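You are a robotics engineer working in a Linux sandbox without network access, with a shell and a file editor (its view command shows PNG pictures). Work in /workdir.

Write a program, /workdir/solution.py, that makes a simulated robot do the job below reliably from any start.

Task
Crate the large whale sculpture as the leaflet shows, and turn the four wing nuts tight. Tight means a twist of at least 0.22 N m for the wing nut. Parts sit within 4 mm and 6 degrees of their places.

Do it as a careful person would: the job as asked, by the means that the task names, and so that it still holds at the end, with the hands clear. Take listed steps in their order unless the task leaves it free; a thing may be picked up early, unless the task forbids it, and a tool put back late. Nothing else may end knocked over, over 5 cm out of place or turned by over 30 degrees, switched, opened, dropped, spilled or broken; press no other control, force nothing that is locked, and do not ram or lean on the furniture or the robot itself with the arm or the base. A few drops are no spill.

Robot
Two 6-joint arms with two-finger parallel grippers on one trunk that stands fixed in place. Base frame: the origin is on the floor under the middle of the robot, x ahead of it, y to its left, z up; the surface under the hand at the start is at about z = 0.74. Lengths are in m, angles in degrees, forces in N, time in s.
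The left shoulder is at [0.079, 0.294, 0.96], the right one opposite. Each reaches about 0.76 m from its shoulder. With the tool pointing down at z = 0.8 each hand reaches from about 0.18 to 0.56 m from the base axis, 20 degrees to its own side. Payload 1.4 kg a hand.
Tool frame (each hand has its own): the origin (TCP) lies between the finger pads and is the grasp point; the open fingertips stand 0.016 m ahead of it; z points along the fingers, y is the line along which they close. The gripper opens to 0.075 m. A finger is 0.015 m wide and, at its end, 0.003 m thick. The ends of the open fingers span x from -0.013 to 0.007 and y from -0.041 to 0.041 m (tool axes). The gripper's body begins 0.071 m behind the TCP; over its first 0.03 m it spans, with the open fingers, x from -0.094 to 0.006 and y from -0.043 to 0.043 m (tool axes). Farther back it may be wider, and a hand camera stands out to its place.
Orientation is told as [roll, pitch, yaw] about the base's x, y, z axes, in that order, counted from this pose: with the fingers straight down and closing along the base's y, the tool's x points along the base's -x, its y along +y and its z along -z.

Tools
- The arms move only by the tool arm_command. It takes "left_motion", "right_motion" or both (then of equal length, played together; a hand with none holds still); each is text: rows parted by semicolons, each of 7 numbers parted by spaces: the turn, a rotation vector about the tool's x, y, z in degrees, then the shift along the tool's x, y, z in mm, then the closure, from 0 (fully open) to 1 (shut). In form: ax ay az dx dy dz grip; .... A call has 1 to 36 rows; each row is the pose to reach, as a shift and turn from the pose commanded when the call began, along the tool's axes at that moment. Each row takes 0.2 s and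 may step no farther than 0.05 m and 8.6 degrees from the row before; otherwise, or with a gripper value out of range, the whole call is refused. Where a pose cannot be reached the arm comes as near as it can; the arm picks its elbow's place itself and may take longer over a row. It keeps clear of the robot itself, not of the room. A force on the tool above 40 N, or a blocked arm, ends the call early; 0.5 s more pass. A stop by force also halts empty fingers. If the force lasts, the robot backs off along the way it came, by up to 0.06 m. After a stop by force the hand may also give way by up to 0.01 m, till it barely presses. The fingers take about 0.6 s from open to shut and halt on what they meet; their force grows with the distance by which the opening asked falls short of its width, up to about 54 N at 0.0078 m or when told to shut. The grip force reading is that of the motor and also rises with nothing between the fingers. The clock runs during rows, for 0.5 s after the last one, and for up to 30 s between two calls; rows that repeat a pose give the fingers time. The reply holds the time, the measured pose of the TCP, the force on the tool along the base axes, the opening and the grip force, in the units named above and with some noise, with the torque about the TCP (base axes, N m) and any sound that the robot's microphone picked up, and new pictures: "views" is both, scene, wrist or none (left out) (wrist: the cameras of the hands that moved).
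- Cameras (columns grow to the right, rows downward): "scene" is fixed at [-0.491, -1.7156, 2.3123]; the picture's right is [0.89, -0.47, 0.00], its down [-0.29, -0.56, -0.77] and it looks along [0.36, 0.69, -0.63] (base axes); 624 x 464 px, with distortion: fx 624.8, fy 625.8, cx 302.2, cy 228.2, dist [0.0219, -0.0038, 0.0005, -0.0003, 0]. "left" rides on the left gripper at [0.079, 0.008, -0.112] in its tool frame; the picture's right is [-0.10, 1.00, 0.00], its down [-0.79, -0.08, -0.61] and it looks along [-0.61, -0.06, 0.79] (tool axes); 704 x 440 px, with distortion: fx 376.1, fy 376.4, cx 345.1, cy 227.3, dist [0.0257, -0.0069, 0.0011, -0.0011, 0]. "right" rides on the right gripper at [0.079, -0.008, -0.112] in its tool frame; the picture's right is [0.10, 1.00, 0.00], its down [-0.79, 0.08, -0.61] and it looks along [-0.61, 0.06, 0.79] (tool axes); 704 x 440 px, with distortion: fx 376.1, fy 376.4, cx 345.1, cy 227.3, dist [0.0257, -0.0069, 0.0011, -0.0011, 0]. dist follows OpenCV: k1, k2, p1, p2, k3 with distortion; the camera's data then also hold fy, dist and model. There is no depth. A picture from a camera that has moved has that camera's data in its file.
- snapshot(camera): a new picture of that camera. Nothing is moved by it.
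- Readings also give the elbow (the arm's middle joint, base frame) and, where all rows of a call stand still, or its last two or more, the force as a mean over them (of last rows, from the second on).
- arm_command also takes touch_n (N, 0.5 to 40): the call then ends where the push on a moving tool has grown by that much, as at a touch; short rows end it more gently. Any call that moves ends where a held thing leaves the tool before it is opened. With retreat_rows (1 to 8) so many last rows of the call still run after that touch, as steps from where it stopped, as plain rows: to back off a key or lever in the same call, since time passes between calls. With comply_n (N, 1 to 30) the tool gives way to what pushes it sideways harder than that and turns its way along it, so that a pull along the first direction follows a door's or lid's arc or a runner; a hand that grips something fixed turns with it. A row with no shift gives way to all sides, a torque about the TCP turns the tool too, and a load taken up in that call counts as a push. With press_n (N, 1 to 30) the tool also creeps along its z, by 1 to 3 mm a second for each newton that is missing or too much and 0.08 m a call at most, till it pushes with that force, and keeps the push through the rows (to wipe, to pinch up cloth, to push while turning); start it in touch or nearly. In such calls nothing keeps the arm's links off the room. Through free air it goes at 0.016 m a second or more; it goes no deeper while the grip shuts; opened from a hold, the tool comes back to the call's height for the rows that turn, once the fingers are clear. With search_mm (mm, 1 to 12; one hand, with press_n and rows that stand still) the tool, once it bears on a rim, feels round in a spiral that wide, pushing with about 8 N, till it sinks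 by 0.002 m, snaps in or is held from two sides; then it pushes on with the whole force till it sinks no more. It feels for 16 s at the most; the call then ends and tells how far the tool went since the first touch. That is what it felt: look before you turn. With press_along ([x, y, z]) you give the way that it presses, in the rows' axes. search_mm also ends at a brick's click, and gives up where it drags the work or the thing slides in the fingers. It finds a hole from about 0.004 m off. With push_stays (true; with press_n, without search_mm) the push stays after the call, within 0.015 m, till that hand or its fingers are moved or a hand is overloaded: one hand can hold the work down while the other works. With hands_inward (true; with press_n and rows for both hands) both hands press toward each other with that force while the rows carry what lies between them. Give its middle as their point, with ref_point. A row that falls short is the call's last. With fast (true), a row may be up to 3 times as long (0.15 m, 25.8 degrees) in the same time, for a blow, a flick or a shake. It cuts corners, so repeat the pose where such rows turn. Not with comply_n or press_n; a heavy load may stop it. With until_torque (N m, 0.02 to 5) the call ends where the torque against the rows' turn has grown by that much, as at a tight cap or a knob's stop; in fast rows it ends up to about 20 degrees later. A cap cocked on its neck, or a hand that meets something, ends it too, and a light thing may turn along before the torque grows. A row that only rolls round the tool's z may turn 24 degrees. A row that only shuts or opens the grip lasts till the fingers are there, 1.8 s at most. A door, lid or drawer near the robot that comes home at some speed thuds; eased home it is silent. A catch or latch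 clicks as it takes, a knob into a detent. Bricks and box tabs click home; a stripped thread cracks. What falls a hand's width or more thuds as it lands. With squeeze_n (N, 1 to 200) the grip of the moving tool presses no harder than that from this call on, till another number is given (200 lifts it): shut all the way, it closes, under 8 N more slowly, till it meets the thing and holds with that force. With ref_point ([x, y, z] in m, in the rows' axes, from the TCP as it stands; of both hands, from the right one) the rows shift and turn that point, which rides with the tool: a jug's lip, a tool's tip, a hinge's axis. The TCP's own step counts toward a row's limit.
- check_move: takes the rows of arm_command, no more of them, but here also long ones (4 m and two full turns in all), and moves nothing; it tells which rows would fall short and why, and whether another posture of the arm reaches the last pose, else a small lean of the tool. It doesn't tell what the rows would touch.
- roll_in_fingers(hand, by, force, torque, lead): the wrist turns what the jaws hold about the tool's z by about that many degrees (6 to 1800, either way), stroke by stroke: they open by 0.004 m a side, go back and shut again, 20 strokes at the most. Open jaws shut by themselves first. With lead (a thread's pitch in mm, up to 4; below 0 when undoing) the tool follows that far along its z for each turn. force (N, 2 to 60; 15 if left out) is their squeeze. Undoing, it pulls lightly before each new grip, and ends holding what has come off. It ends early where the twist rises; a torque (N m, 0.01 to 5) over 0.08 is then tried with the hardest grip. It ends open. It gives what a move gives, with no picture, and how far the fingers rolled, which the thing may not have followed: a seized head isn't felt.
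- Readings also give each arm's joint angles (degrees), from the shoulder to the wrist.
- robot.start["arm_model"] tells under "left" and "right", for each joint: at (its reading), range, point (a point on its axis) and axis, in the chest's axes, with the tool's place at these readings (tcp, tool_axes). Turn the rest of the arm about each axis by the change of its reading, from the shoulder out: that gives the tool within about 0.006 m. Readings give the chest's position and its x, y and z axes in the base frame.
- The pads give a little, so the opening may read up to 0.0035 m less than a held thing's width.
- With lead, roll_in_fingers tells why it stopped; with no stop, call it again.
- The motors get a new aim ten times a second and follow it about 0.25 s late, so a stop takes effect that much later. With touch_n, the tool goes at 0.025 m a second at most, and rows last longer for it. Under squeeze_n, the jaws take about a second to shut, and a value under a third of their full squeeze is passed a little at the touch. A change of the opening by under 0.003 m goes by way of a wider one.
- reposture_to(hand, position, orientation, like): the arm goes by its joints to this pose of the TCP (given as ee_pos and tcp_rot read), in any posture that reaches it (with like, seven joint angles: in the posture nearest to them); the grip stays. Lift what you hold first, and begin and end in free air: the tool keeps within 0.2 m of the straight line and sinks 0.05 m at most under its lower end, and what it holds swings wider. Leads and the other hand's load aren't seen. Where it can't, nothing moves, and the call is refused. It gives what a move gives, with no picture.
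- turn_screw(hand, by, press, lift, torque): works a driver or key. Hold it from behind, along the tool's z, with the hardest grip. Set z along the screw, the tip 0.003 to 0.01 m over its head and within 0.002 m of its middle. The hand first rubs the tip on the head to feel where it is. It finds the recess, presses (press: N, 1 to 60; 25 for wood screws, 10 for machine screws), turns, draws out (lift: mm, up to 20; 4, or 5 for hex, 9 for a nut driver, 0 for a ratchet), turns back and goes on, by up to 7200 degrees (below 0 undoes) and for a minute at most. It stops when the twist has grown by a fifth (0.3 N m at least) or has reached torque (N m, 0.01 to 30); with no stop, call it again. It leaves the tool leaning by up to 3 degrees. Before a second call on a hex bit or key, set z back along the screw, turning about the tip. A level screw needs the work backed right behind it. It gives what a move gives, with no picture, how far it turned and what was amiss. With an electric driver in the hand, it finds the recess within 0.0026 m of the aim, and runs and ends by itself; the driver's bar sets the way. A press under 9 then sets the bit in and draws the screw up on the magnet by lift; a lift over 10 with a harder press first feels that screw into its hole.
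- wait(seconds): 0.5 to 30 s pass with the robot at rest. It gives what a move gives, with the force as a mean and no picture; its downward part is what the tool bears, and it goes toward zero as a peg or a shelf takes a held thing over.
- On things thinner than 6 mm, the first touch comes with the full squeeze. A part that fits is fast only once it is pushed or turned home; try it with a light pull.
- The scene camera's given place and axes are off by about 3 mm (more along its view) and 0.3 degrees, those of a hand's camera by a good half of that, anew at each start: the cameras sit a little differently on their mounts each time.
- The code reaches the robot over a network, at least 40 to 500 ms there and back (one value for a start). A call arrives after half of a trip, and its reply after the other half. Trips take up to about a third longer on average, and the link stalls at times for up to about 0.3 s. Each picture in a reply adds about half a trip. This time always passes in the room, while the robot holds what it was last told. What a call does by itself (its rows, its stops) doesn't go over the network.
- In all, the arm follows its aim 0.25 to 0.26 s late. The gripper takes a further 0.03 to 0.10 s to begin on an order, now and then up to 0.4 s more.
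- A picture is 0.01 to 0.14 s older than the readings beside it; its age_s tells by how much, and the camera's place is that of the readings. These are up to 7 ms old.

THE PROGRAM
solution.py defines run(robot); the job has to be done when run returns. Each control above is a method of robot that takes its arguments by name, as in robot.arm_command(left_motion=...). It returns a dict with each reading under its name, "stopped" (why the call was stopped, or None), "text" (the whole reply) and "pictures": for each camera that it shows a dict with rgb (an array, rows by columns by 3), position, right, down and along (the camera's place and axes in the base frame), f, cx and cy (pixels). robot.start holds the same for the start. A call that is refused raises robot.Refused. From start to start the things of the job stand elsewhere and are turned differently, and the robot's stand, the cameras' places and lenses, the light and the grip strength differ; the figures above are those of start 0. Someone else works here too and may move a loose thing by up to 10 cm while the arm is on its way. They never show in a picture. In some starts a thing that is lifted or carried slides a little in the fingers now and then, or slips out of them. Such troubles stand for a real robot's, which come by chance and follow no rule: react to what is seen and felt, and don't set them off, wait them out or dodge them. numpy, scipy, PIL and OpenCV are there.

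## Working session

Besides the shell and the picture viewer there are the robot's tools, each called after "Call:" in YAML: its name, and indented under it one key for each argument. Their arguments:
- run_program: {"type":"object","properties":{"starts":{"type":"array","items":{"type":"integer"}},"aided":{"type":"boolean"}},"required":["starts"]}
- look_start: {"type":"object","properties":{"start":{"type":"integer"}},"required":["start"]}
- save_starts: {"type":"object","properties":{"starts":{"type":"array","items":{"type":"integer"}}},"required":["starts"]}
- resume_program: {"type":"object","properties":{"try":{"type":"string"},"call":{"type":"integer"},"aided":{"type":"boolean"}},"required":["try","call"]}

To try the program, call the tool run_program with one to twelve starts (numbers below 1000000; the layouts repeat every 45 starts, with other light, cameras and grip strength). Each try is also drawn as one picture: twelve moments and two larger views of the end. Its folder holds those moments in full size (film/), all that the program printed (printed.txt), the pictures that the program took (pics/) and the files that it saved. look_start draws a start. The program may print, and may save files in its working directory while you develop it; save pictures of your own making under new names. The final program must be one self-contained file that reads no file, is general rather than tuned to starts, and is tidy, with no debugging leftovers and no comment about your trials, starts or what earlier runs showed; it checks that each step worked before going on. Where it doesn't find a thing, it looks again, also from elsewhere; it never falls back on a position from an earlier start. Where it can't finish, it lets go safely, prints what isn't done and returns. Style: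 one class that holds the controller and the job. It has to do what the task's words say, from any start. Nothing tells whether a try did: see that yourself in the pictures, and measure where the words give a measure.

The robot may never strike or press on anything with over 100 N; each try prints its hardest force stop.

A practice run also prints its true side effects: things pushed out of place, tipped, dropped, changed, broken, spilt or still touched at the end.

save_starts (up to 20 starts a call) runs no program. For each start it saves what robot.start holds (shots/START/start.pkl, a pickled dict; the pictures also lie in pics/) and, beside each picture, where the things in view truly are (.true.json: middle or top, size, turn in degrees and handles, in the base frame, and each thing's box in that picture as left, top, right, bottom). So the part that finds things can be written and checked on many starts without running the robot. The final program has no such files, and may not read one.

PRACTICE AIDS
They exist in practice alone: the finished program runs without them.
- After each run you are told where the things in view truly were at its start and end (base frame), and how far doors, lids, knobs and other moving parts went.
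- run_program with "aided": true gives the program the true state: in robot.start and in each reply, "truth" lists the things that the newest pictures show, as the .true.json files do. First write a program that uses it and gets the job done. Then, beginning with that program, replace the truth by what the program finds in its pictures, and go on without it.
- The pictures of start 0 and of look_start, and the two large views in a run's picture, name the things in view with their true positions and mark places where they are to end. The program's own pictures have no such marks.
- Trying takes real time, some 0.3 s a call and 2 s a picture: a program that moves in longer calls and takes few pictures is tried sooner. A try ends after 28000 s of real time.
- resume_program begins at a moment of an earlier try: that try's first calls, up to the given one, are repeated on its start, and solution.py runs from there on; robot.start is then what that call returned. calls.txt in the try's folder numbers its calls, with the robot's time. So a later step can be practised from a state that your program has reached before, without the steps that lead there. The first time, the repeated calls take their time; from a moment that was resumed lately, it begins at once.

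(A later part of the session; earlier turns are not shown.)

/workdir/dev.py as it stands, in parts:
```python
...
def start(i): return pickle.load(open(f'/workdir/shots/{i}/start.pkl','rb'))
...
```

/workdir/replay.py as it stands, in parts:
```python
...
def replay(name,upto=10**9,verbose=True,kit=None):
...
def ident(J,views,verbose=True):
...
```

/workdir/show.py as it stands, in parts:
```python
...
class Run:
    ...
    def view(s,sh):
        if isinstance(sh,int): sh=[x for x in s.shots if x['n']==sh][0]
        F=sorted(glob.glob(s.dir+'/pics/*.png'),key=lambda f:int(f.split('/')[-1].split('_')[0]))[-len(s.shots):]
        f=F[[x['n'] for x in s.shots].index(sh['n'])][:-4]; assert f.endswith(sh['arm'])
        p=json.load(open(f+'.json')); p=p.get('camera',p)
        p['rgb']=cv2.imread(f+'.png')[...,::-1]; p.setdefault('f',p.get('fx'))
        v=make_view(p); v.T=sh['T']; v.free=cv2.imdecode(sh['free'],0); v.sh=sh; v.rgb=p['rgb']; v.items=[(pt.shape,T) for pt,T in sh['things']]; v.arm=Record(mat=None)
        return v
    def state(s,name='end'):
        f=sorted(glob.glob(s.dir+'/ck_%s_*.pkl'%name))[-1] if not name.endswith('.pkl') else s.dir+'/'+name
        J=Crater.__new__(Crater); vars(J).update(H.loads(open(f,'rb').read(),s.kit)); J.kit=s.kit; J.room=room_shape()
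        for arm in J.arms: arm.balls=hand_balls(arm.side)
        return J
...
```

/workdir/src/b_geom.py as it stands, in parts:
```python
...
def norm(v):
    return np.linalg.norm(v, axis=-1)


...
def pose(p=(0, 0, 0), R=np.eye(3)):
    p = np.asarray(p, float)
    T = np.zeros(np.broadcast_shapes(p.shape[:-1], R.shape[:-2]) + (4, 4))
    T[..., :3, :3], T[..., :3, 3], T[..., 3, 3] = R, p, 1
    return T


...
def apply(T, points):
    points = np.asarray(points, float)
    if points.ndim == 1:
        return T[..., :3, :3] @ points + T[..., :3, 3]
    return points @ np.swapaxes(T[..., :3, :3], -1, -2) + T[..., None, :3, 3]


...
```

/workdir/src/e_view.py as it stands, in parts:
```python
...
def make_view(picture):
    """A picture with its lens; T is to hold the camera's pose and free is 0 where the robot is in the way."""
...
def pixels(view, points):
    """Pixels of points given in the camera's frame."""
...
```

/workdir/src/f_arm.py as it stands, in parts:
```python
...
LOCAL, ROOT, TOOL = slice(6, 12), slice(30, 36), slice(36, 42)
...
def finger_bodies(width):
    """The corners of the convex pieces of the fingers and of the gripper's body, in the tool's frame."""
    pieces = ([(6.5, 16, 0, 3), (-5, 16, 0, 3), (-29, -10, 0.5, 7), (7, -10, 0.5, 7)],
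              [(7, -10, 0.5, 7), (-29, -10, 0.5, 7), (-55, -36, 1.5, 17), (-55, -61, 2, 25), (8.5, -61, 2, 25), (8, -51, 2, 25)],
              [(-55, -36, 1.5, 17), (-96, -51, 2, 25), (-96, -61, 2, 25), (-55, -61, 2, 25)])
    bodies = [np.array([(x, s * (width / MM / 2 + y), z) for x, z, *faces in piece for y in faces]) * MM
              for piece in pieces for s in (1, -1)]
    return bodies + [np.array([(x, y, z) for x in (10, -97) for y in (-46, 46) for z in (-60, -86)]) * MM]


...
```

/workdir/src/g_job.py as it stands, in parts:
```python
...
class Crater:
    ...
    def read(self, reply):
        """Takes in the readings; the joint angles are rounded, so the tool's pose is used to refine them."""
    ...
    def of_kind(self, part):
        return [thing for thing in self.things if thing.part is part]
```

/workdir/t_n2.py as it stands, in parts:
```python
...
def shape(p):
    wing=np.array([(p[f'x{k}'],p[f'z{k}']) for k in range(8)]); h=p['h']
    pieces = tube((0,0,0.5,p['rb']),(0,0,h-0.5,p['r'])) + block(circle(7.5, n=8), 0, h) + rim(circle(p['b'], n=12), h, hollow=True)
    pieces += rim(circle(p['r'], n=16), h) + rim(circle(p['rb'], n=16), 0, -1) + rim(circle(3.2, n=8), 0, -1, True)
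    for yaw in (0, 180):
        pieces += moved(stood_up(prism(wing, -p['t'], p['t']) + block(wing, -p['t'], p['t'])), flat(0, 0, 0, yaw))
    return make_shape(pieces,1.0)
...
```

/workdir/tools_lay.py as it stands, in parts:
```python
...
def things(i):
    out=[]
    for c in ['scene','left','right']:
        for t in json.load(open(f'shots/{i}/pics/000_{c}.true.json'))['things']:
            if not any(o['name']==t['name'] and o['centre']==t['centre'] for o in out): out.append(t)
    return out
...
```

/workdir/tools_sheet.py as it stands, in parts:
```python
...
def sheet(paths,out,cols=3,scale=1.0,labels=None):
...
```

```bash
cd /workdir && cat harness.py dev.py show.py replay.py t_x.py solution.py tools_lay.py tools_sheet.py
```

```text
import glob,pickle,sys,time,json,os,io,traceback
os.environ.setdefault('OMP_NUM_THREADS','1');os.environ.setdefault('OPENBLAS_NUM_THREADS','1')
for _f in sorted(glob.glob('/workdir/src/*.py')): exec(compile(open(_f).read(),_f,'exec'))
cv2.setNumThreads(1)
np.set_printoptions(precision=2,suppress=True,linewidth=200)
U6=np.repeat([MM,DEG],3)
def parts_of(kit):
    d={p.name:p for p in vars(kit).values() if isinstance(p,Record)}
    for n,(a,b) in kit.racks.items(): d[n+' rack']=a; d[n+' rack empty']=b
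    return d
def dumps(obj,kit):
    ids={id(p):n for n,p in parts_of(kit).items()}
    f=io.BytesIO(); P=pickle.Pickler(f); P.persistent_id=lambda o:ids.get(id(o)) if isinstance(o,Record) else None; P.dump(obj); return f.getvalue()
def loads(b,kit):
    P=pickle.Unpickler(io.BytesIO(b)); d=parts_of(kit); P.persistent_load=lambda n:d[n]; return P.load()
def fmt(T): return '(%.1f %.1f %.1f|%s)'%(*(T[:3,3]/MM),' '.join('%.1f'%a for a in Rotation.from_matrix(T[:3,:3]).as_euler('xyz',degrees=True)))
SKIP=('robot','kit','room','trouble','log','shots','last_view','out','t0')
class Dev(Crater):
    def __init__(self,robot,resume=None):
        self.log=[];self.shots=[];self.last_view=None;self.n=0;self.clock=0;self.out=open('trace.txt','a');self.t0=time.time()
        if resume is None: Crater.__init__(self,robot); return
        self.robot,self.kit,self.room,self.trouble=robot,make_kit(),room_shape(),robot.Refused
        vars(self).update(loads(open(resume,'rb').read(),self.kit))
        for arm in self.arms: arm.lookouts=lookouts(arm.side); arm.balls=hand_balls(arm.side)
        print('resumed',resume,self.clock,robot.start['clock'])
    def say(self,*a,show=False):
        s='[%d %.0f] '%(self.n,self.clock)+' '.join(str(x) for x in a); self.out.write(s+'\n'); self.out.flush()
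        if show: print(s)
    def flush_view(self):
        v=self.last_view
        if v is not None:
            self.shots.append(dict(n=v.n,arm=v.arm.name,T=self.tool(v.arm)@v.arm.mount,mount=v.arm.mount,q=v.q,width=v.arm.width,prior=v.prior,T0=v.T0,tag=getattr(v,'tag',''),
                things=[(t.part,self.where(t)) for t in self.things],free=np.packbits(v.free)[::1].tobytes() if False else cv2.imencode('.png',v.free)[1]))
            self.last_view=None
    def call(self,control,**a):
        self.flush_view()
        r=Crater.call(self,control,**a); self.n+=1; self.clock=r['clock']
        self.log.append((self.n,control,a,{k:v for k,v in r.items() if k!='pictures'},[self.tool(x) for x in self.arms],[x.aim for x in self.arms]))
        if r.get('stopped'): self.say('STOPPED',control,r['stopped'])
        if 'sound' in r['text'].lower(): self.say('SOUND',[l for l in r['text'].split('\n') if 'sound' in l.lower()])
        return r
    def picture(self,arm):
        v=Crater.picture(self,arm); v.n=self.n; v.prior=[self.where(t) for t in self.things]; v.T0=v.T; self.last_view=v; return v
    def track(self,view,thing,*a,**k):
        T0=inv(self.tool(view.arm))@self.where(thing); f=Crater.track(self,view,thing,*a,**k)
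        if f.seen: self.say('  track',view.arm.name,thing.part.name,'ok' if f.found else 'NO','share %.2f seen %.0f sur %.0f'%(f.share,f.seen,getattr(f,'surprise',0)),offset(T0,inv(self.tool(view.arm))@self.where(thing))/U6)
        return f
    def detect(self,views,part,*a,**k):
        t=time.process_time(); F=Crater.detect(self,views,part,*a,**k)
        self.say('detect',part.name,'%.1fs'%(time.process_time()-t),*['\n      %s share %.2f merit %.0f lead %.0f'%(fmt(f.T),f.share,f.merit,f.lead) for f in F]); return F
    def checkpoint(self,name):
        self.flush_view()
        open('ck_%s_%d.pkl'%(name,self.n),'wb').write(dumps({k:v for k,v in vars(self).items() if k not in SKIP},self.kit)); self.save()
    def save(self):
        self.flush_view()
        open('log.pkl','wb').write(dumps((self.log,self.shots),self.kit))
def guarded(J,f):
    try: f()
    except Exception as e:
        J.say(traceback.format_exc()); print(traceback.format_exc()[-700:])
    J.checkpoint('end'); J.say('end cpu %.0f wall %.0f'%(time.process_time(),time.time()-J.t0),show=True)
import glob,pickle,sys,time,json,os
os.environ.setdefault('OMP_NUM_THREADS','1');os.environ.setdefault('OPENBLAS_NUM_THREADS','1')
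for _f in sorted(glob.glob('/workdir/src/*.py')): exec(compile(open(_f).read(),_f,'exec'))
from tools_sheet import sheet
np.set_printoptions(precision=4,suppress=True,linewidth=170)
U6=np.repeat([MM,DEG],3)
def start(i): return pickle.load(open(f'/workdir/shots/{i}/start.pkl','rb'))
def pics(run,tags=None):
    out=[]
    for k,(tag,o,cmd) in enumerate(pickle.load(open(f'/workdir/runs/{run}/log.pkl','rb'))):
        if tags is None or tag in tags:
            for c,p in o['pictures'].items(): out.append((k,tag,c,p,o))
    return out
def draw(v,items,s=1,crop=None,flip=True,rgb=None,colours=None,mask=False):
    """items: [(shape,T)]"""
    im=np.clip(v.smooth,0,255).astype(np.uint8) if rgb is None else rgb
    im=np.ascontiguousarray(im[...,::-1])
    if mask: im[v.free==0]=im[v.free==0]//2+np.array([60,0,0],np.uint8)
    im=cv2.resize(im,None,fx=s,fy=s,interpolation=cv2.INTER_CUBIC)
    for k,(shape,T) in enumerate(items):
        p,t=visible_edges(v,shape,T,items[:k]+items[k+1:])
        if len(p)==0: continue
        for u in (project(v,apply(T,p))+0.5)*s-0.5:
            cv2.circle(im,(int(round(u[0]*8)),int(round(u[1]*8))),5 if s<2 else 9,colours[k] if colours else (255,0,255),-1,cv2.LINE_AA,3)
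    if crop is not None: im=im[max(0,int(crop[1]*s)):int(crop[3]*s),max(0,int(crop[0]*s)):int(crop[2]*s)]
    return np.ascontiguousarray(im[::-1,::-1] if flip else im)
def ortho(views,origin,du,dv,nu,nv,res,grid=10):
    U,V=np.meshgrid(np.arange(nu/res)*res,np.arange(nv/res)*res)
    X=(np.array(origin)+U[...,None]*np.array(du)+V[...,None]*np.array(dv))*MM
    L=[]
    for v in views:
        uv=project(v,X).astype(np.float32)
        im=cv2.remap(v.smooth,uv,None,cv2.INTER_CUBIC); m=cv2.remap(v.free,uv,None,cv2.INTER_NEAREST)
        im[m==0]=np.nan; L.append(im)
    import warnings; warnings.simplefilter('ignore')
    im=np.clip(np.nan_to_num(np.nanmedian(L,0)),0,255)[...,::-1].astype(np.uint8).copy()
    a0=np.dot(origin,du);b0=np.dot(origin,dv)
    for a in np.arange(np.ceil(a0/grid)*grid,a0+nu,grid):
        x=int(round((a-a0)/res)); cv2.line(im,(x,0),(x,8),(255,255,0)); 
        if a%(2*grid)==0 or grid/res>40: cv2.putText(im,'%d'%(a*np.sum(du)),(x-10,20),0,0.35,(255,255,0))
    for b in np.arange(np.ceil(b0/grid)*grid,b0+nv,grid):
        y=int(round((b-b0)/res)); cv2.line(im,(0,y),(8,y),(255,255,0)); cv2.putText(im,'%d'%(b*np.sum(dv)),(10,y+4),0,0.35,(255,255,0))
    return im
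def rough_mask(v,h):
    P=np.array([(243,160),(232,162),(15,365),(15,440),(650,440),(630,360),(455,178),(440,178),(432,230),(432,345),(235,345),(252,220)])
    if h=='left': P=P*[-1,1]+[686,0]
    m=np.zeros_like(v.free); cv2.fillPoly(m,[P.astype(np.int32)],1); 
    P2=np.array([(232,162),(190,205),(75,290),(15,365),(235,345)]);P3=np.array([(455,178),(490,220),(590,295),(630,360),(432,345)])
    for Q in(P2,P3): cv2.fillPoly(m,[(Q*[-1,1]+[686,0] if h=='left' else Q).astype(np.int32)],1)
    v.free&=1-cv2.dilate(m,np.ones((13,13),np.uint8))
from dev import *
import harness as H
class Run:
    def __init__(s,name,kit=None):
        s.dir='/workdir/runs/'+name; s.kit=kit or make_kit(); s.log,s.shots=H.loads(open(s.dir+'/log.pkl','rb').read(),s.kit)
    def view(s,sh):
        if isinstance(sh,int): sh=[x for x in s.shots if x['n']==sh][0]
        F=sorted(glob.glob(s.dir+'/pics/*.png'),key=lambda f:int(f.split('/')[-1].split('_')[0]))[-len(s.shots):]
        f=F[[x['n'] for x in s.shots].index(sh['n'])][:-4]; assert f.endswith(sh['arm'])
        p=json.load(open(f+'.json')); p=p.get('camera',p)
        p['rgb']=cv2.imread(f+'.png')[...,::-1]; p.setdefault('f',p.get('fx'))
        v=make_view(p); v.T=sh['T']; v.free=cv2.imdecode(sh['free'],0); v.sh=sh; v.rgb=p['rgb']; v.items=[(pt.shape,T) for pt,T in sh['things']]; v.arm=Record(mat=None)
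        return v
    def state(s,name='end'):
        f=sorted(glob.glob(s.dir+'/ck_%s_*.pkl'%name))[-1] if not name.endswith('.pkl') else s.dir+'/'+name
        J=Crater.__new__(Crater); vars(J).update(H.loads(open(f,'rb').read(),s.kit)); J.kit=s.kit; J.room=room_shape()
        for arm in J.arms: arm.balls=hand_balls(arm.side)
        return J
fmt=H.fmt
if __name__=='__main__':
    # show.py run n1,n2,.. [cols] [scale] [crop x0,y0,x1,y1] [raw]
    R=Run(sys.argv[1]); a=sys.argv[2]
    ns=[x['n'] for x in R.shots if int(a.split('-')[0])<=x['n']<=int(a.split('-')[1])] if '-' in a else [int(x) for x in a.split(',')]
    cols=int(sys.argv[3]) if len(sys.argv)>3 else 3; sc=float(sys.argv[4]) if len(sys.argv)>4 else 0.7
    crop=[int(x) for x in sys.argv[5].split(',')] if len(sys.argv)>5 and ',' in sys.argv[5] else None
    ims=[]
    for n in ns:
        v=R.view(n); ims.append(draw(v,[] if 'raw' in sys.argv else v.items,max(sc,1),crop,rgb=v.rgb,mask='mask' in sys.argv))
    sheet(ims,'/workdir/tmp/a.png',cols,min(sc,1),ns)
from show import *
class Fake:
    class Refused(Exception): pass
    def __init__(s,R):
        s.R=R; i=int(R.dir.split('start')[-1]); s.start=start(i) if os.path.exists('/workdir/shots/%d'%i) else R.start
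    def arm_command(s,**k): return s.cur
def replay(name,upto=10**9,verbose=True,kit=None):
    R=Run(name,kit); r=Fake(R); J=Crater(r); J.kit=R.kit; J.base.part=R.kit.base; shots={x['n']:x for x in R.shots}; first=set(); views=[]
    for n,control,a,o,tools,aims in R.log:
        if n>upto: break
        if n not in shots: J.read(o); continue
        v=R.view(n); arm=getattr(J,v.sh['arm'])
        r.cur=dict(o,pictures={arm.name:dict(rgb=v.rgb,f=v.f[0],fy=v.f[1],cx=v.c[0],cy=v.c[1],dist=v.dist)})
        v=J.picture(arm); v.n=n; T0=J.tool(arm); t=time.time()
        if arm.name not in first:
            ok=J.find_base(v); 
            if ok: first.add(arm.name)
            else: print('base not found',n); continue
        else:
            f=J.track(v,J.base)
            if verbose and f.seen: print(n,arm.name,f.found,'share %.2f seen %.0f sur %.0f'%(f.share,f.seen,f.surprise),(offset(T0,J.tool(arm))/U6).round(2),'%.2fs'%(time.time()-t))
        v.T=J.tool(arm)@arm.mount; v.slopes={}; views.append(v)
    return J,views
def ident(J,views,verbose=True):
    points=grid(BENCH,0.015,TABLE*MM)
    mat=np.any([J.colours(view)["mat"][cells(view,project(view,points))] for view in views],0)
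    J.bench=np.percentile(points[mat,:2],(0.7,99.3),0)
    od=Crater.detect
    def det(self,views,part,*a,**k):
        t=time.time(); F=od(self,views,part,*a,**k)
        if verbose: print(part.name,'%.1fs'%(time.time()-t),*['\n      %s share %.2f merit %.0f lead %.0f'%(fmt(f.T),f.share,f.merit,f.lead) for f in F])
        return F
    Crater.detect=det
    try: return J.identify(views)
    finally: Crater.detect=od
if __name__=='__main__':
    J,views=replay(sys.argv[1]); print(ident(J,views[:int(sys.argv[2])]))
    sheet([draw(v,J.scenery()) for v in views[:12]],'tmp/a.png',4,0.5,[v.n for v in views])
from replay import *
for run in ('010_start3','010_start7','010_start0'):
    J,views=replay(run,45,False); views=views[:10]
    print(ident(J,views,True))
sheet([draw(v,J.scenery(),mask=True) for v in views[:12]],'tmp/a.png',4,0.5,[v.n for v in views])
import sys
sys.path.insert(0,'/workdir')
from harness import *
def run(robot):
    J=Dev(robot)
    def job():
        try: J.survey()
        except RuntimeError as e: J.say('survey',e,show=True)
        J.checkpoint('survey')
        J.say('bench',J.bench/MM,'base at',-J.x[J.right.at:][ROOT][:3]/MM,show=True)
        def shot(arm,target,r,d,tag,**k):
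            try: v=J.look_at(arm,target,r,d,width=0.0,**k)
            except RuntimeError as e: J.say(e); return
            if v:
                v.tag=tag; J.track(v,J.base)
                for t in J.things[1:]:
                    if norm(t.T[:3,3]-target)<0.3 and t.part.name not in('large whale','whale','nut') and 'slat' not in t.part.name: J.track(v,t)
        for y,z in((-0.12,0.05),(0.0,0.1)):
            shot(J.right,np.array([0.33,y,z]),(0.22,0.27,0.32),(1,0.2,-0.7),'leaf')
        for w in J.of_kind(J.kit.whale):
            for d in((0,0,-1),(1,0,-.6),(0,1,-.6),(0,-1,-.6),(1,1,-.5),(1,-1,-.5)):
                shot(J.left,w.T[:3,3]+EZ*0.02,(0.22,0.26,0.3),d,'whale',pixel=(345,85))
        for w in sorted(J.of_kind(J.kit.nut),key=lambda t:t.T[1,3])[:1]:
            for d in((0,0,-1),(1,0,-.6),(0,1,-.6),(0,-1,-.6)):
                shot(J.right,w.T[:3,3]+EZ*0.01,(0.17,0.2,0.24),d,'nut',pixel=(345,110))
    guarded(J,job)
import json,glob,pickle,numpy as np
def things(i):
    out=[]
    for c in ['scene','left','right']:
        for t in json.load(open(f'shots/{i}/pics/000_{c}.true.json'))['things']:
            if not any(o['name']==t['name'] and o['centre']==t['centre'] for o in out): out.append(t)
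    return out
if __name__=='__main__':
    names=set()
    for i in list(range(45)):
        T=things(i)
        for t in T: names.add((t['name'],tuple(t['size']),tuple(k for k in t)))
        s=pickle.load(open(f'shots/{i}/start.pkl','rb'))
        f=lambda n:' '.join(f"({t['centre'][0]:.2f},{t['centre'][1]:.2f},{t['yaw']:.0f}{'' if not t['tilt'] else ' TILT%d'%t['tilt']})" for t in T if t['name']==n)
        print(i,'cam',s['pictures']['scene']['position'].round(2),s['pictures']['scene']['rgb'].shape[:2],round(s['pictures']['scene']['f']),'chest',s['chest position'],s['pictures']['left']['rgb'].shape[:2],round(s['pictures']['left']['f']))
        print('   P',f('corner post'),'| C',f('foam cradle'),'| W',f('large whale sculpture'),'| L',f('crate lid'))
    for n in names: print(n)
import sys,cv2,numpy as np
def sheet(paths,out,cols=3,scale=1.0,labels=None):
    ims=[cv2.imread(p) if isinstance(p,str) else p for p in paths]
    h=max(i.shape[0] for i in ims);w=max(i.shape[1] for i in ims)
    rows=(len(ims)+cols-1)//cols
    S=np.zeros((rows*h,cols*w,3),np.uint8)
    for k,i in enumerate(ims):
        i=i.copy()
        if labels: cv2.putText(i,str(labels[k]),(5,20),0,0.7,(255,255,0),2)
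        S[k//cols*h:k//cols*h+i.shape[0],k%cols*w:k%cols*w+i.shape[1]]=i
    if scale!=1: S=cv2.resize(S,None,fx=scale,fy=scale,interpolation=cv2.INTER_AREA if scale<1 else cv2.INTER_CUBIC)
    cv2.imwrite(out,S)
```

View /workdir/start0/pics/000_scene.png

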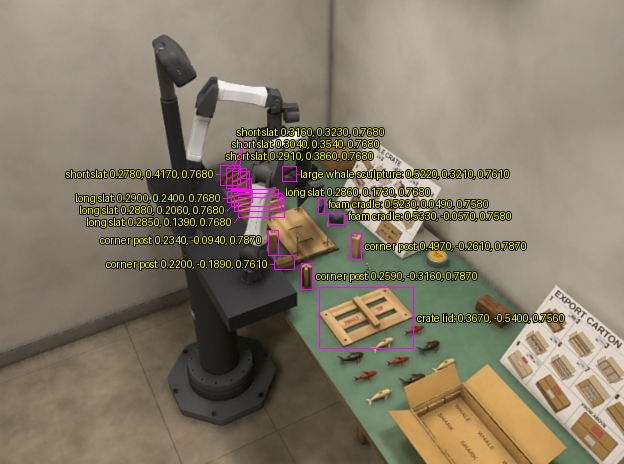

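```bash
cd /workdir && python show.py 010_start7 1-45 4 0.5 mask && python - <<'E'
from tools_lay import *
for t in things(7): print(t)
E
```

```text
{'name': 'foam cradle', 'centre': [0.586, 0.155, 0.758], 'size': [0.058, 0.016, 0.036], 'yaw': 105.0, 'tilt': 0, 'foot_top_z': [0.74, 0.776], 'box': [239, 173, 263, 188]}
{'name': 'foam cradle', 'centre': [0.623, -0.034, 0.758], 'size': [0.058, 0.016, 0.036], 'yaw': -82.0, 'tilt': 0, 'foot_top_z': [0.74, 0.776], 'box': [313, 164, 336, 176]}
{'name': 'large whale sculpture', 'centre': [0.628, 0.326, 0.761], 'size': [0.166, 0.1, 0.041], 'yaw': -22.0, 'tilt': 0, 'foot_top_z': [0.74, 0.781], 'box': [158, 134, 208, 191]}
{'name': 'corner post', 'centre': [0.503, -0.21, 0.787], 'size': [0.028, 0.028, 0.095], 'yaw': -33.0, 'tilt': 0, 'foot_top_z': [0.74, 0.835], 'box': [383, 203, 402, 227]}
{'name': 'corner post', 'centre': [0.306, -0.102, 0.787], 'size': [0.028, 0.028, 0.095], 'yaw': -180.0, 'tilt': 0, 'foot_top_z': [0.74, 0.835], 'box': [340, 281, 354, 299]}
{'name': 'corner post', 'centre': [0.609, -0.173, 0.787], 'size': [0.028, 0.028, 0.095], 'yaw': -91.0, 'tilt': 0, 'foot_top_z': [0.74, 0.835], 'box': [371, 162, 387, 185]}
{'name': 'corner post', 'centre': [0.584, -0.236, 0.787], 'size': [0.028, 0.028, 0.095], 'yaw': -9.0, 'tilt': 0, 'foot_top_z': [0.74, 0.835], 'box': [394, 172, 412, 196]}
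{'name': 'long slat', 'centre': [0.382, 0.284, 0.768], 'size': [0.22, 0.008, 0.044], 'yaw': -2.0, 'tilt': 0, 'foot_top_z': [0.746, 0.79], 'box': [185, 259, 195, 298]}
{'name': 'long slat', 'centre': [0.381, 0.25, 0.768], 'size': [0.22, 0.008, 0.044], 'yaw': -2.0, 'tilt': 0, 'foot_top_z': [0.746, 0.79], 'box': [199, 254, 209, 300]}
{'name': 'long slat', 'centre': [0.38, 0.216, 0.768], 'size': [0.22, 0.008, 0.044], 'yaw': -2.0, 'tilt': 0, 'foot_top_z': [0.746, 0.79], 'box': [213, 232, 226, 301]}
{'name': 'long slat', 'centre': [0.379, 0.182, 0.768], 'size': [0.22, 0.008, 0.044], 'yaw': -2.0, 'tilt': 0, 'foot_top_z': [0.746, 0.79], 'box': [226, 215, 241, 302]}
{'name': 'short slat', 'centre': [0.345, 0.487, 0.768], 'size': [0.11, 0.008, 0.044], 'yaw': 6.0, 'tilt': 0, 'foot_top_z': [0.746, 0.79], 'box': [106, 241, 115, 288]}
{'name': 'short slat', 'centre': [0.349, 0.454, 0.768], 'size': [0.11, 0.008, 0.044], 'yaw': 6.0, 'tilt': 0, 'foot_top_z': [0.746, 0.79], 'box': [120, 241, 128, 287]}
{'name': 'short slat', 'centre': [0.352, 0.42, 0.768], 'size': [0.11, 0.008, 0.044], 'yaw': 6.0, 'tilt': 0, 'foot_top_z': [0.746, 0.79], 'box': [133, 240, 142, 283]}
{'name': 'short slat', 'centre': [0.356, 0.386, 0.768], 'size': [0.11, 0.008, 0.044], 'yaw': 6.0, 'tilt': 0, 'foot_top_z': [0.746, 0.79], 'box': [148, 239, 155, 259]}
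{'name': 'crate lid', 'centre': [0.527, -0.43, 0.756], 'size': [0.272, 0.162, 0.032], 'yaw': 104.0, 'tilt': 0, 'foot_top_z': [0.74, 0.772], 'box': [416, 175, 526, 255]}
```

View /workdir/tmp/a.png

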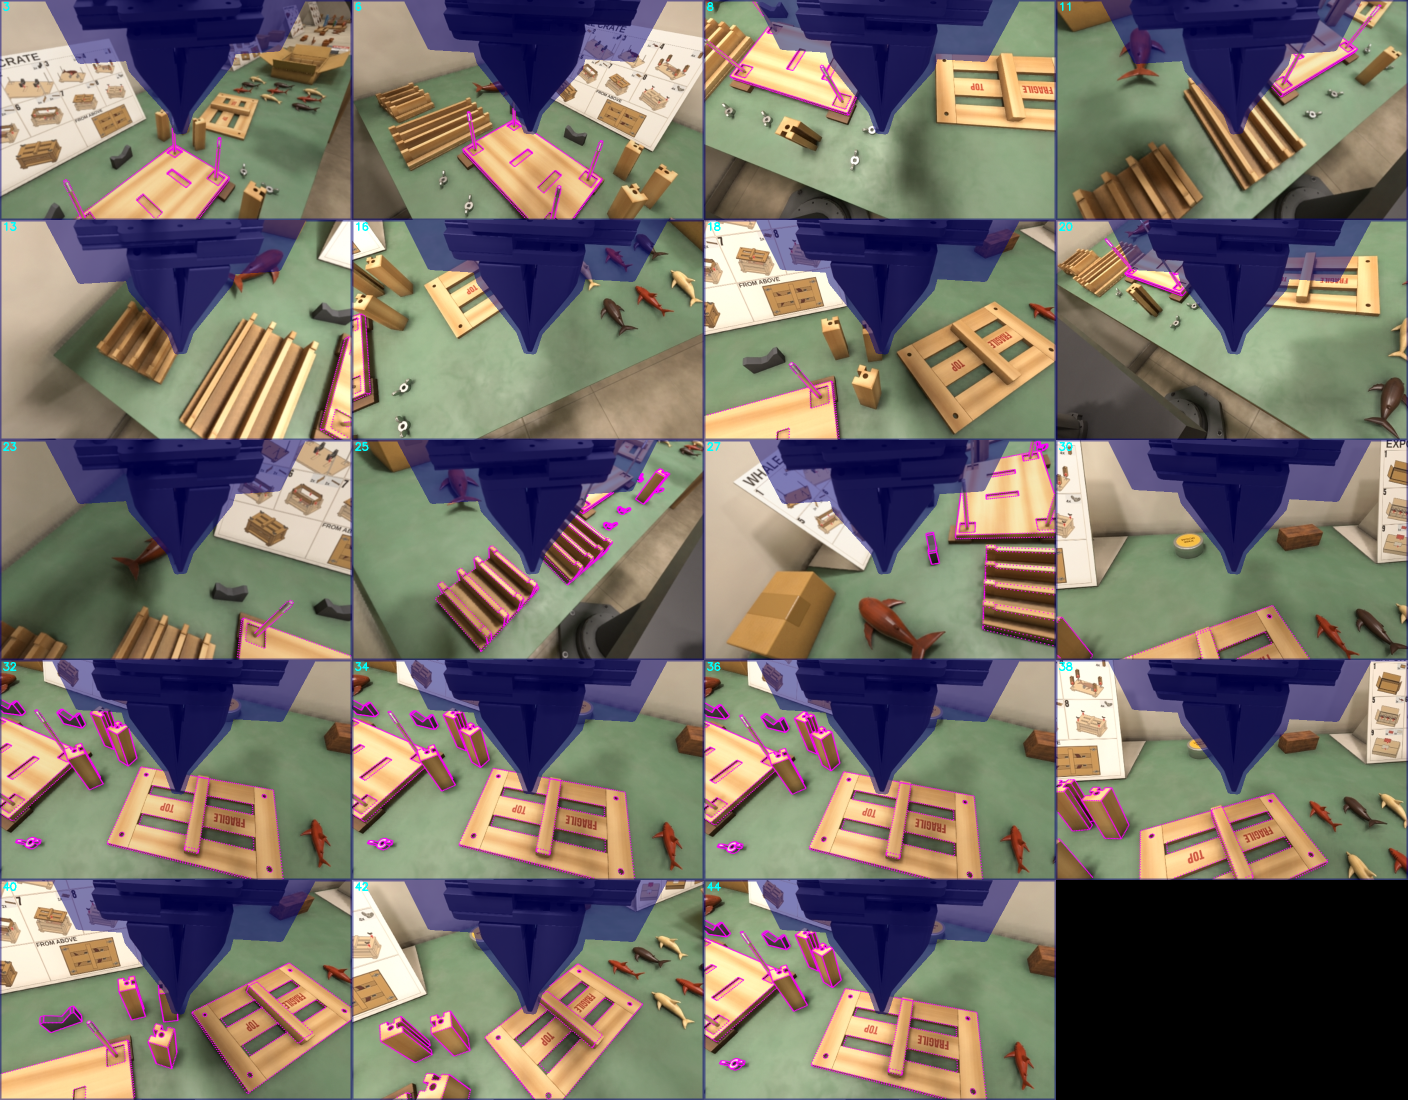

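```bash
cd /workdir && cat > t_m.py <<'E'
from show import *
R=Run('010_start7'); ims=[]
v=R.view(16); 
def boxes(v,T,w):
    im=np.ascontiguousarray(np.clip((v.rgb/255.)**0.55*255,0,255).astype(np.uint8)[...,::-1])
    for b in finger_bodies(w):
        c=apply(inv(v.T)@T,b)
        cv2.polylines(im,[cv2.convexHull(pixels(v,c).round().astype(np.int32))],True,(0,0,255))
    return im[::-1,::-1].copy()
ims.append(boxes(v,v.T@inv(v.sh['mount']),0))
s=start(7); J=R.state()
v=make_view(s['pictures']['right']); v.rgb=s['pictures']['right']['rgb']; v.T=J.right.mount
ims.append(boxes(v,pose(),0.075))
sheet(ims,'tmp/a.png',2,1.0)
print(J.right.mount)
E
python t_m.py
```

```text
[[ 0.1  -0.79 -0.61  0.08]
 [ 1.    0.08  0.06 -0.01]
 [ 0.   -0.61  0.79 -0.11]
 [ 0.    0.    0.    1.  ]]
```

View /workdir/tmp/a.png

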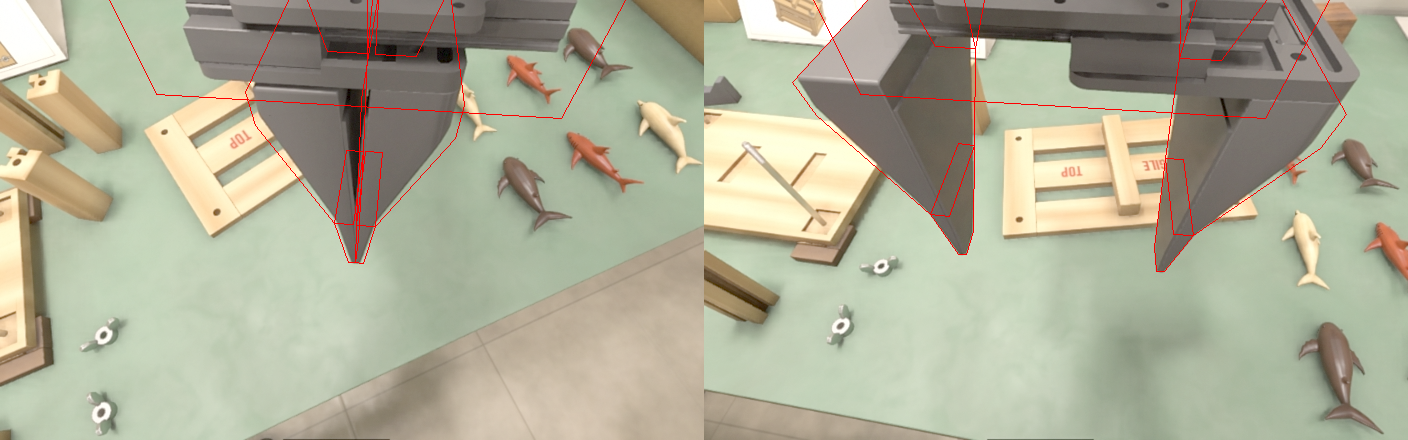

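```bash
cd /workdir && python - <<'E'
import re
s=open('src/f_arm.py').read()
s=s.replace("""    return bodies + [np.array([(x, y, z) for x in (10, -97) for y in (-46, 46) for z in (-60, -86)]) * MM]
""","""    return bodies + [np.array([(x, y, z) for x in (7, -97) for y in (-half, half) for z in levels]) * MM
                     for half, levels in ((43, (-71, -86)), (37, (-61, -71)))]
""")
open('src/f_arm.py','w').write(s)
E
cat > t_y.py <<'E'
from replay import *
import tools_lay
import pickle
def truth(J,i):
    base=-J.x[J.right.at:][ROOT][:3]
    return [(t['name'],(np.array(t['centre'])-base)/MM,t['yaw'],t['tilt']) for t in tools_lay.things(i)]
for run in ('010_start3','010_start7','010_start0'):
    J,views=replay(run,45,False); views=views[:10]
    print(ident(J,views,False))
    for n,c,y,t in truth(J,int(run.split('start')[1])):
        if 'slat' in n: continue
        near=min(J.things,key=lambda th:norm(apply(th.T,th.part.shape.middle)/MM-c))
        print('  ',n,c.round(0),y,t,'->',near.part.name,(apply(near.T,near.part.shape.middle)/MM-c).round(0))
    print('  nuts',[(t.T[:2,3]/MM).round(0) for t in J.of_kind(J.kit.nut)])
E
time python t_y.py
```

```text
['post']
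   foam cradle [155.  13.  -7.] 25.0 0 -> cradle [10.  1. -1.]
   foam cradle [137.  86.  -7.] 59.0 0 -> cradle [10.  0. -0.]
   large whale sculpture [151. 225.  -4.] -169.0 0 -> whale [10. -0. -1.]
   corner post [-131. -114.   22.] 153.0 0 -> post [10.  1. -1.]
   corner post [   6. -192.   22.] -130.0 0 -> post [103.   4.  -1.]
   corner post [  99. -189.   22.] 71.0 0 -> post [10.  1. -1.]
   corner post [-177. -263.   22.] -150.0 0 -> post [10.  1. -1.]
   crate lid [  67. -379.   -9.] 2.0 0 -> lid [11. -0. -2.]
  nuts [array([-141.,  143.]), array([-201.,   54.]), array([-140.,   99.]), array([-177., -129.])]
['nut']
   foam cradle [138. 170. -13.] 105.0 0 -> cradle [-11.  -3.   4.]
   foam cradle [175. -19. -13.] -82.0 0 -> cradle [-11.  -3.   5.]
   large whale sculpture [180. 341. -10.] -22.0 0 -> whale [-11.  -4.   4.]
   corner post [  55. -195.   16.] -33.0 0 -> post [-12.  -2.   5.]
   corner post [-142.  -87.   16.] -180.0 0 -> post [-11.  -3.   6.]
   corner post [ 161. -158.   16.] -91.0 0 -> post [-11.  -3.   5.]
   corner post [ 136. -221.   16.] -9.0 0 -> post [-12.  -3.   6.]
   crate lid [  79. -415.  -15.] 104.0 0 -> lid [-11.  -3.   4.]
  nuts [array([-159., -182.]), array([-151.,  106.]), array([-142.,   19.])]
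['post', 'nut']
   foam cradle [173. 113.  -9.] -131.0 0 -> cradle [-9. -2.  2.]
   foam cradle [183.   7.  -9.] 141.0 0 -> cradle [-9. -1.  1.]
   large whale sculpture [172. 385.  -6.] 130.0 0 -> whale [-11.  -3.   2.]
   corner post [-130. -125.   -6.] 0.0 82 -> post [ 5. 93. 28.]
   corner post [ -91. -252.   20.] -165.0 0 -> post [-9. -2.  1.]
   corner post [-116.  -30.   20.] -15.0 0 -> post [-9. -2.  2.]
   corner post [ 147. -197.   20.] 44.0 0 -> post [-9. -3.  1.]
   crate lid [  17. -476.  -11.] 0.0 0 -> lid [-10.  -5.   1.]
  nuts [array([-177.,   73.]), array([184., 200.]), array([ 140., -284.])]
real	1m6.551s
user	1m4.708s
sys	0m1.132s
```

```bash
cd /workdir && python - <<'E'
from tools_lay import *
for i in list(range(47))+[90]:
    T=things(i)
    L=[(t['name'],t['centre'],t['yaw'],t['tilt']) for t in T if t['tilt']]
    print(i,len([t for t in T if t['name']=='corner post']),L,end=' | ')
E
python show.py 010_start0 1-22 3 0.66 raw
```

```text
0 4 [('corner post', [0.22, -0.189, 0.761], 0.0, 82)] | 1 4 [] | 2 4 [] | 3 4 [] | 4 4 [] | 5 4 [] | 6 4 [] | 7 4 [] | 8 4 [] | 9 4 [] | 10 4 [] | 11 4 [] | 12 4 [] | 13 4 [] | 14 4 [] | 15 4 [] | 16 4 [] | 17 4 [] | 18 4 [] | 19 4 [] | 20 4 [] | 21 4 [] | 22 4 [] | 23 4 [] | 24 4 [] | 25 4 [] | 26 4 [] | 27 4 [] | 28 4 [] | 29 4 [] | 30 4 [] | 31 4 [] | 32 3 [] | 33 4 [] | 34 4 [] | 35 4 [] | 36 4 [] | 37 4 [] | 38 4 [] | 39 4 [] | 40 4 [] | 41 4 [] | 42 4 [] | 43 4 [] | 44 4 [] | 45 4 [('corner post', [0.22, -0.189, 0.761], 0.0, 82)] | 46 4 [] | 90 4 [('corner post', [0.22, -0.189, 0.761], 0.0, 82)] | 
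```

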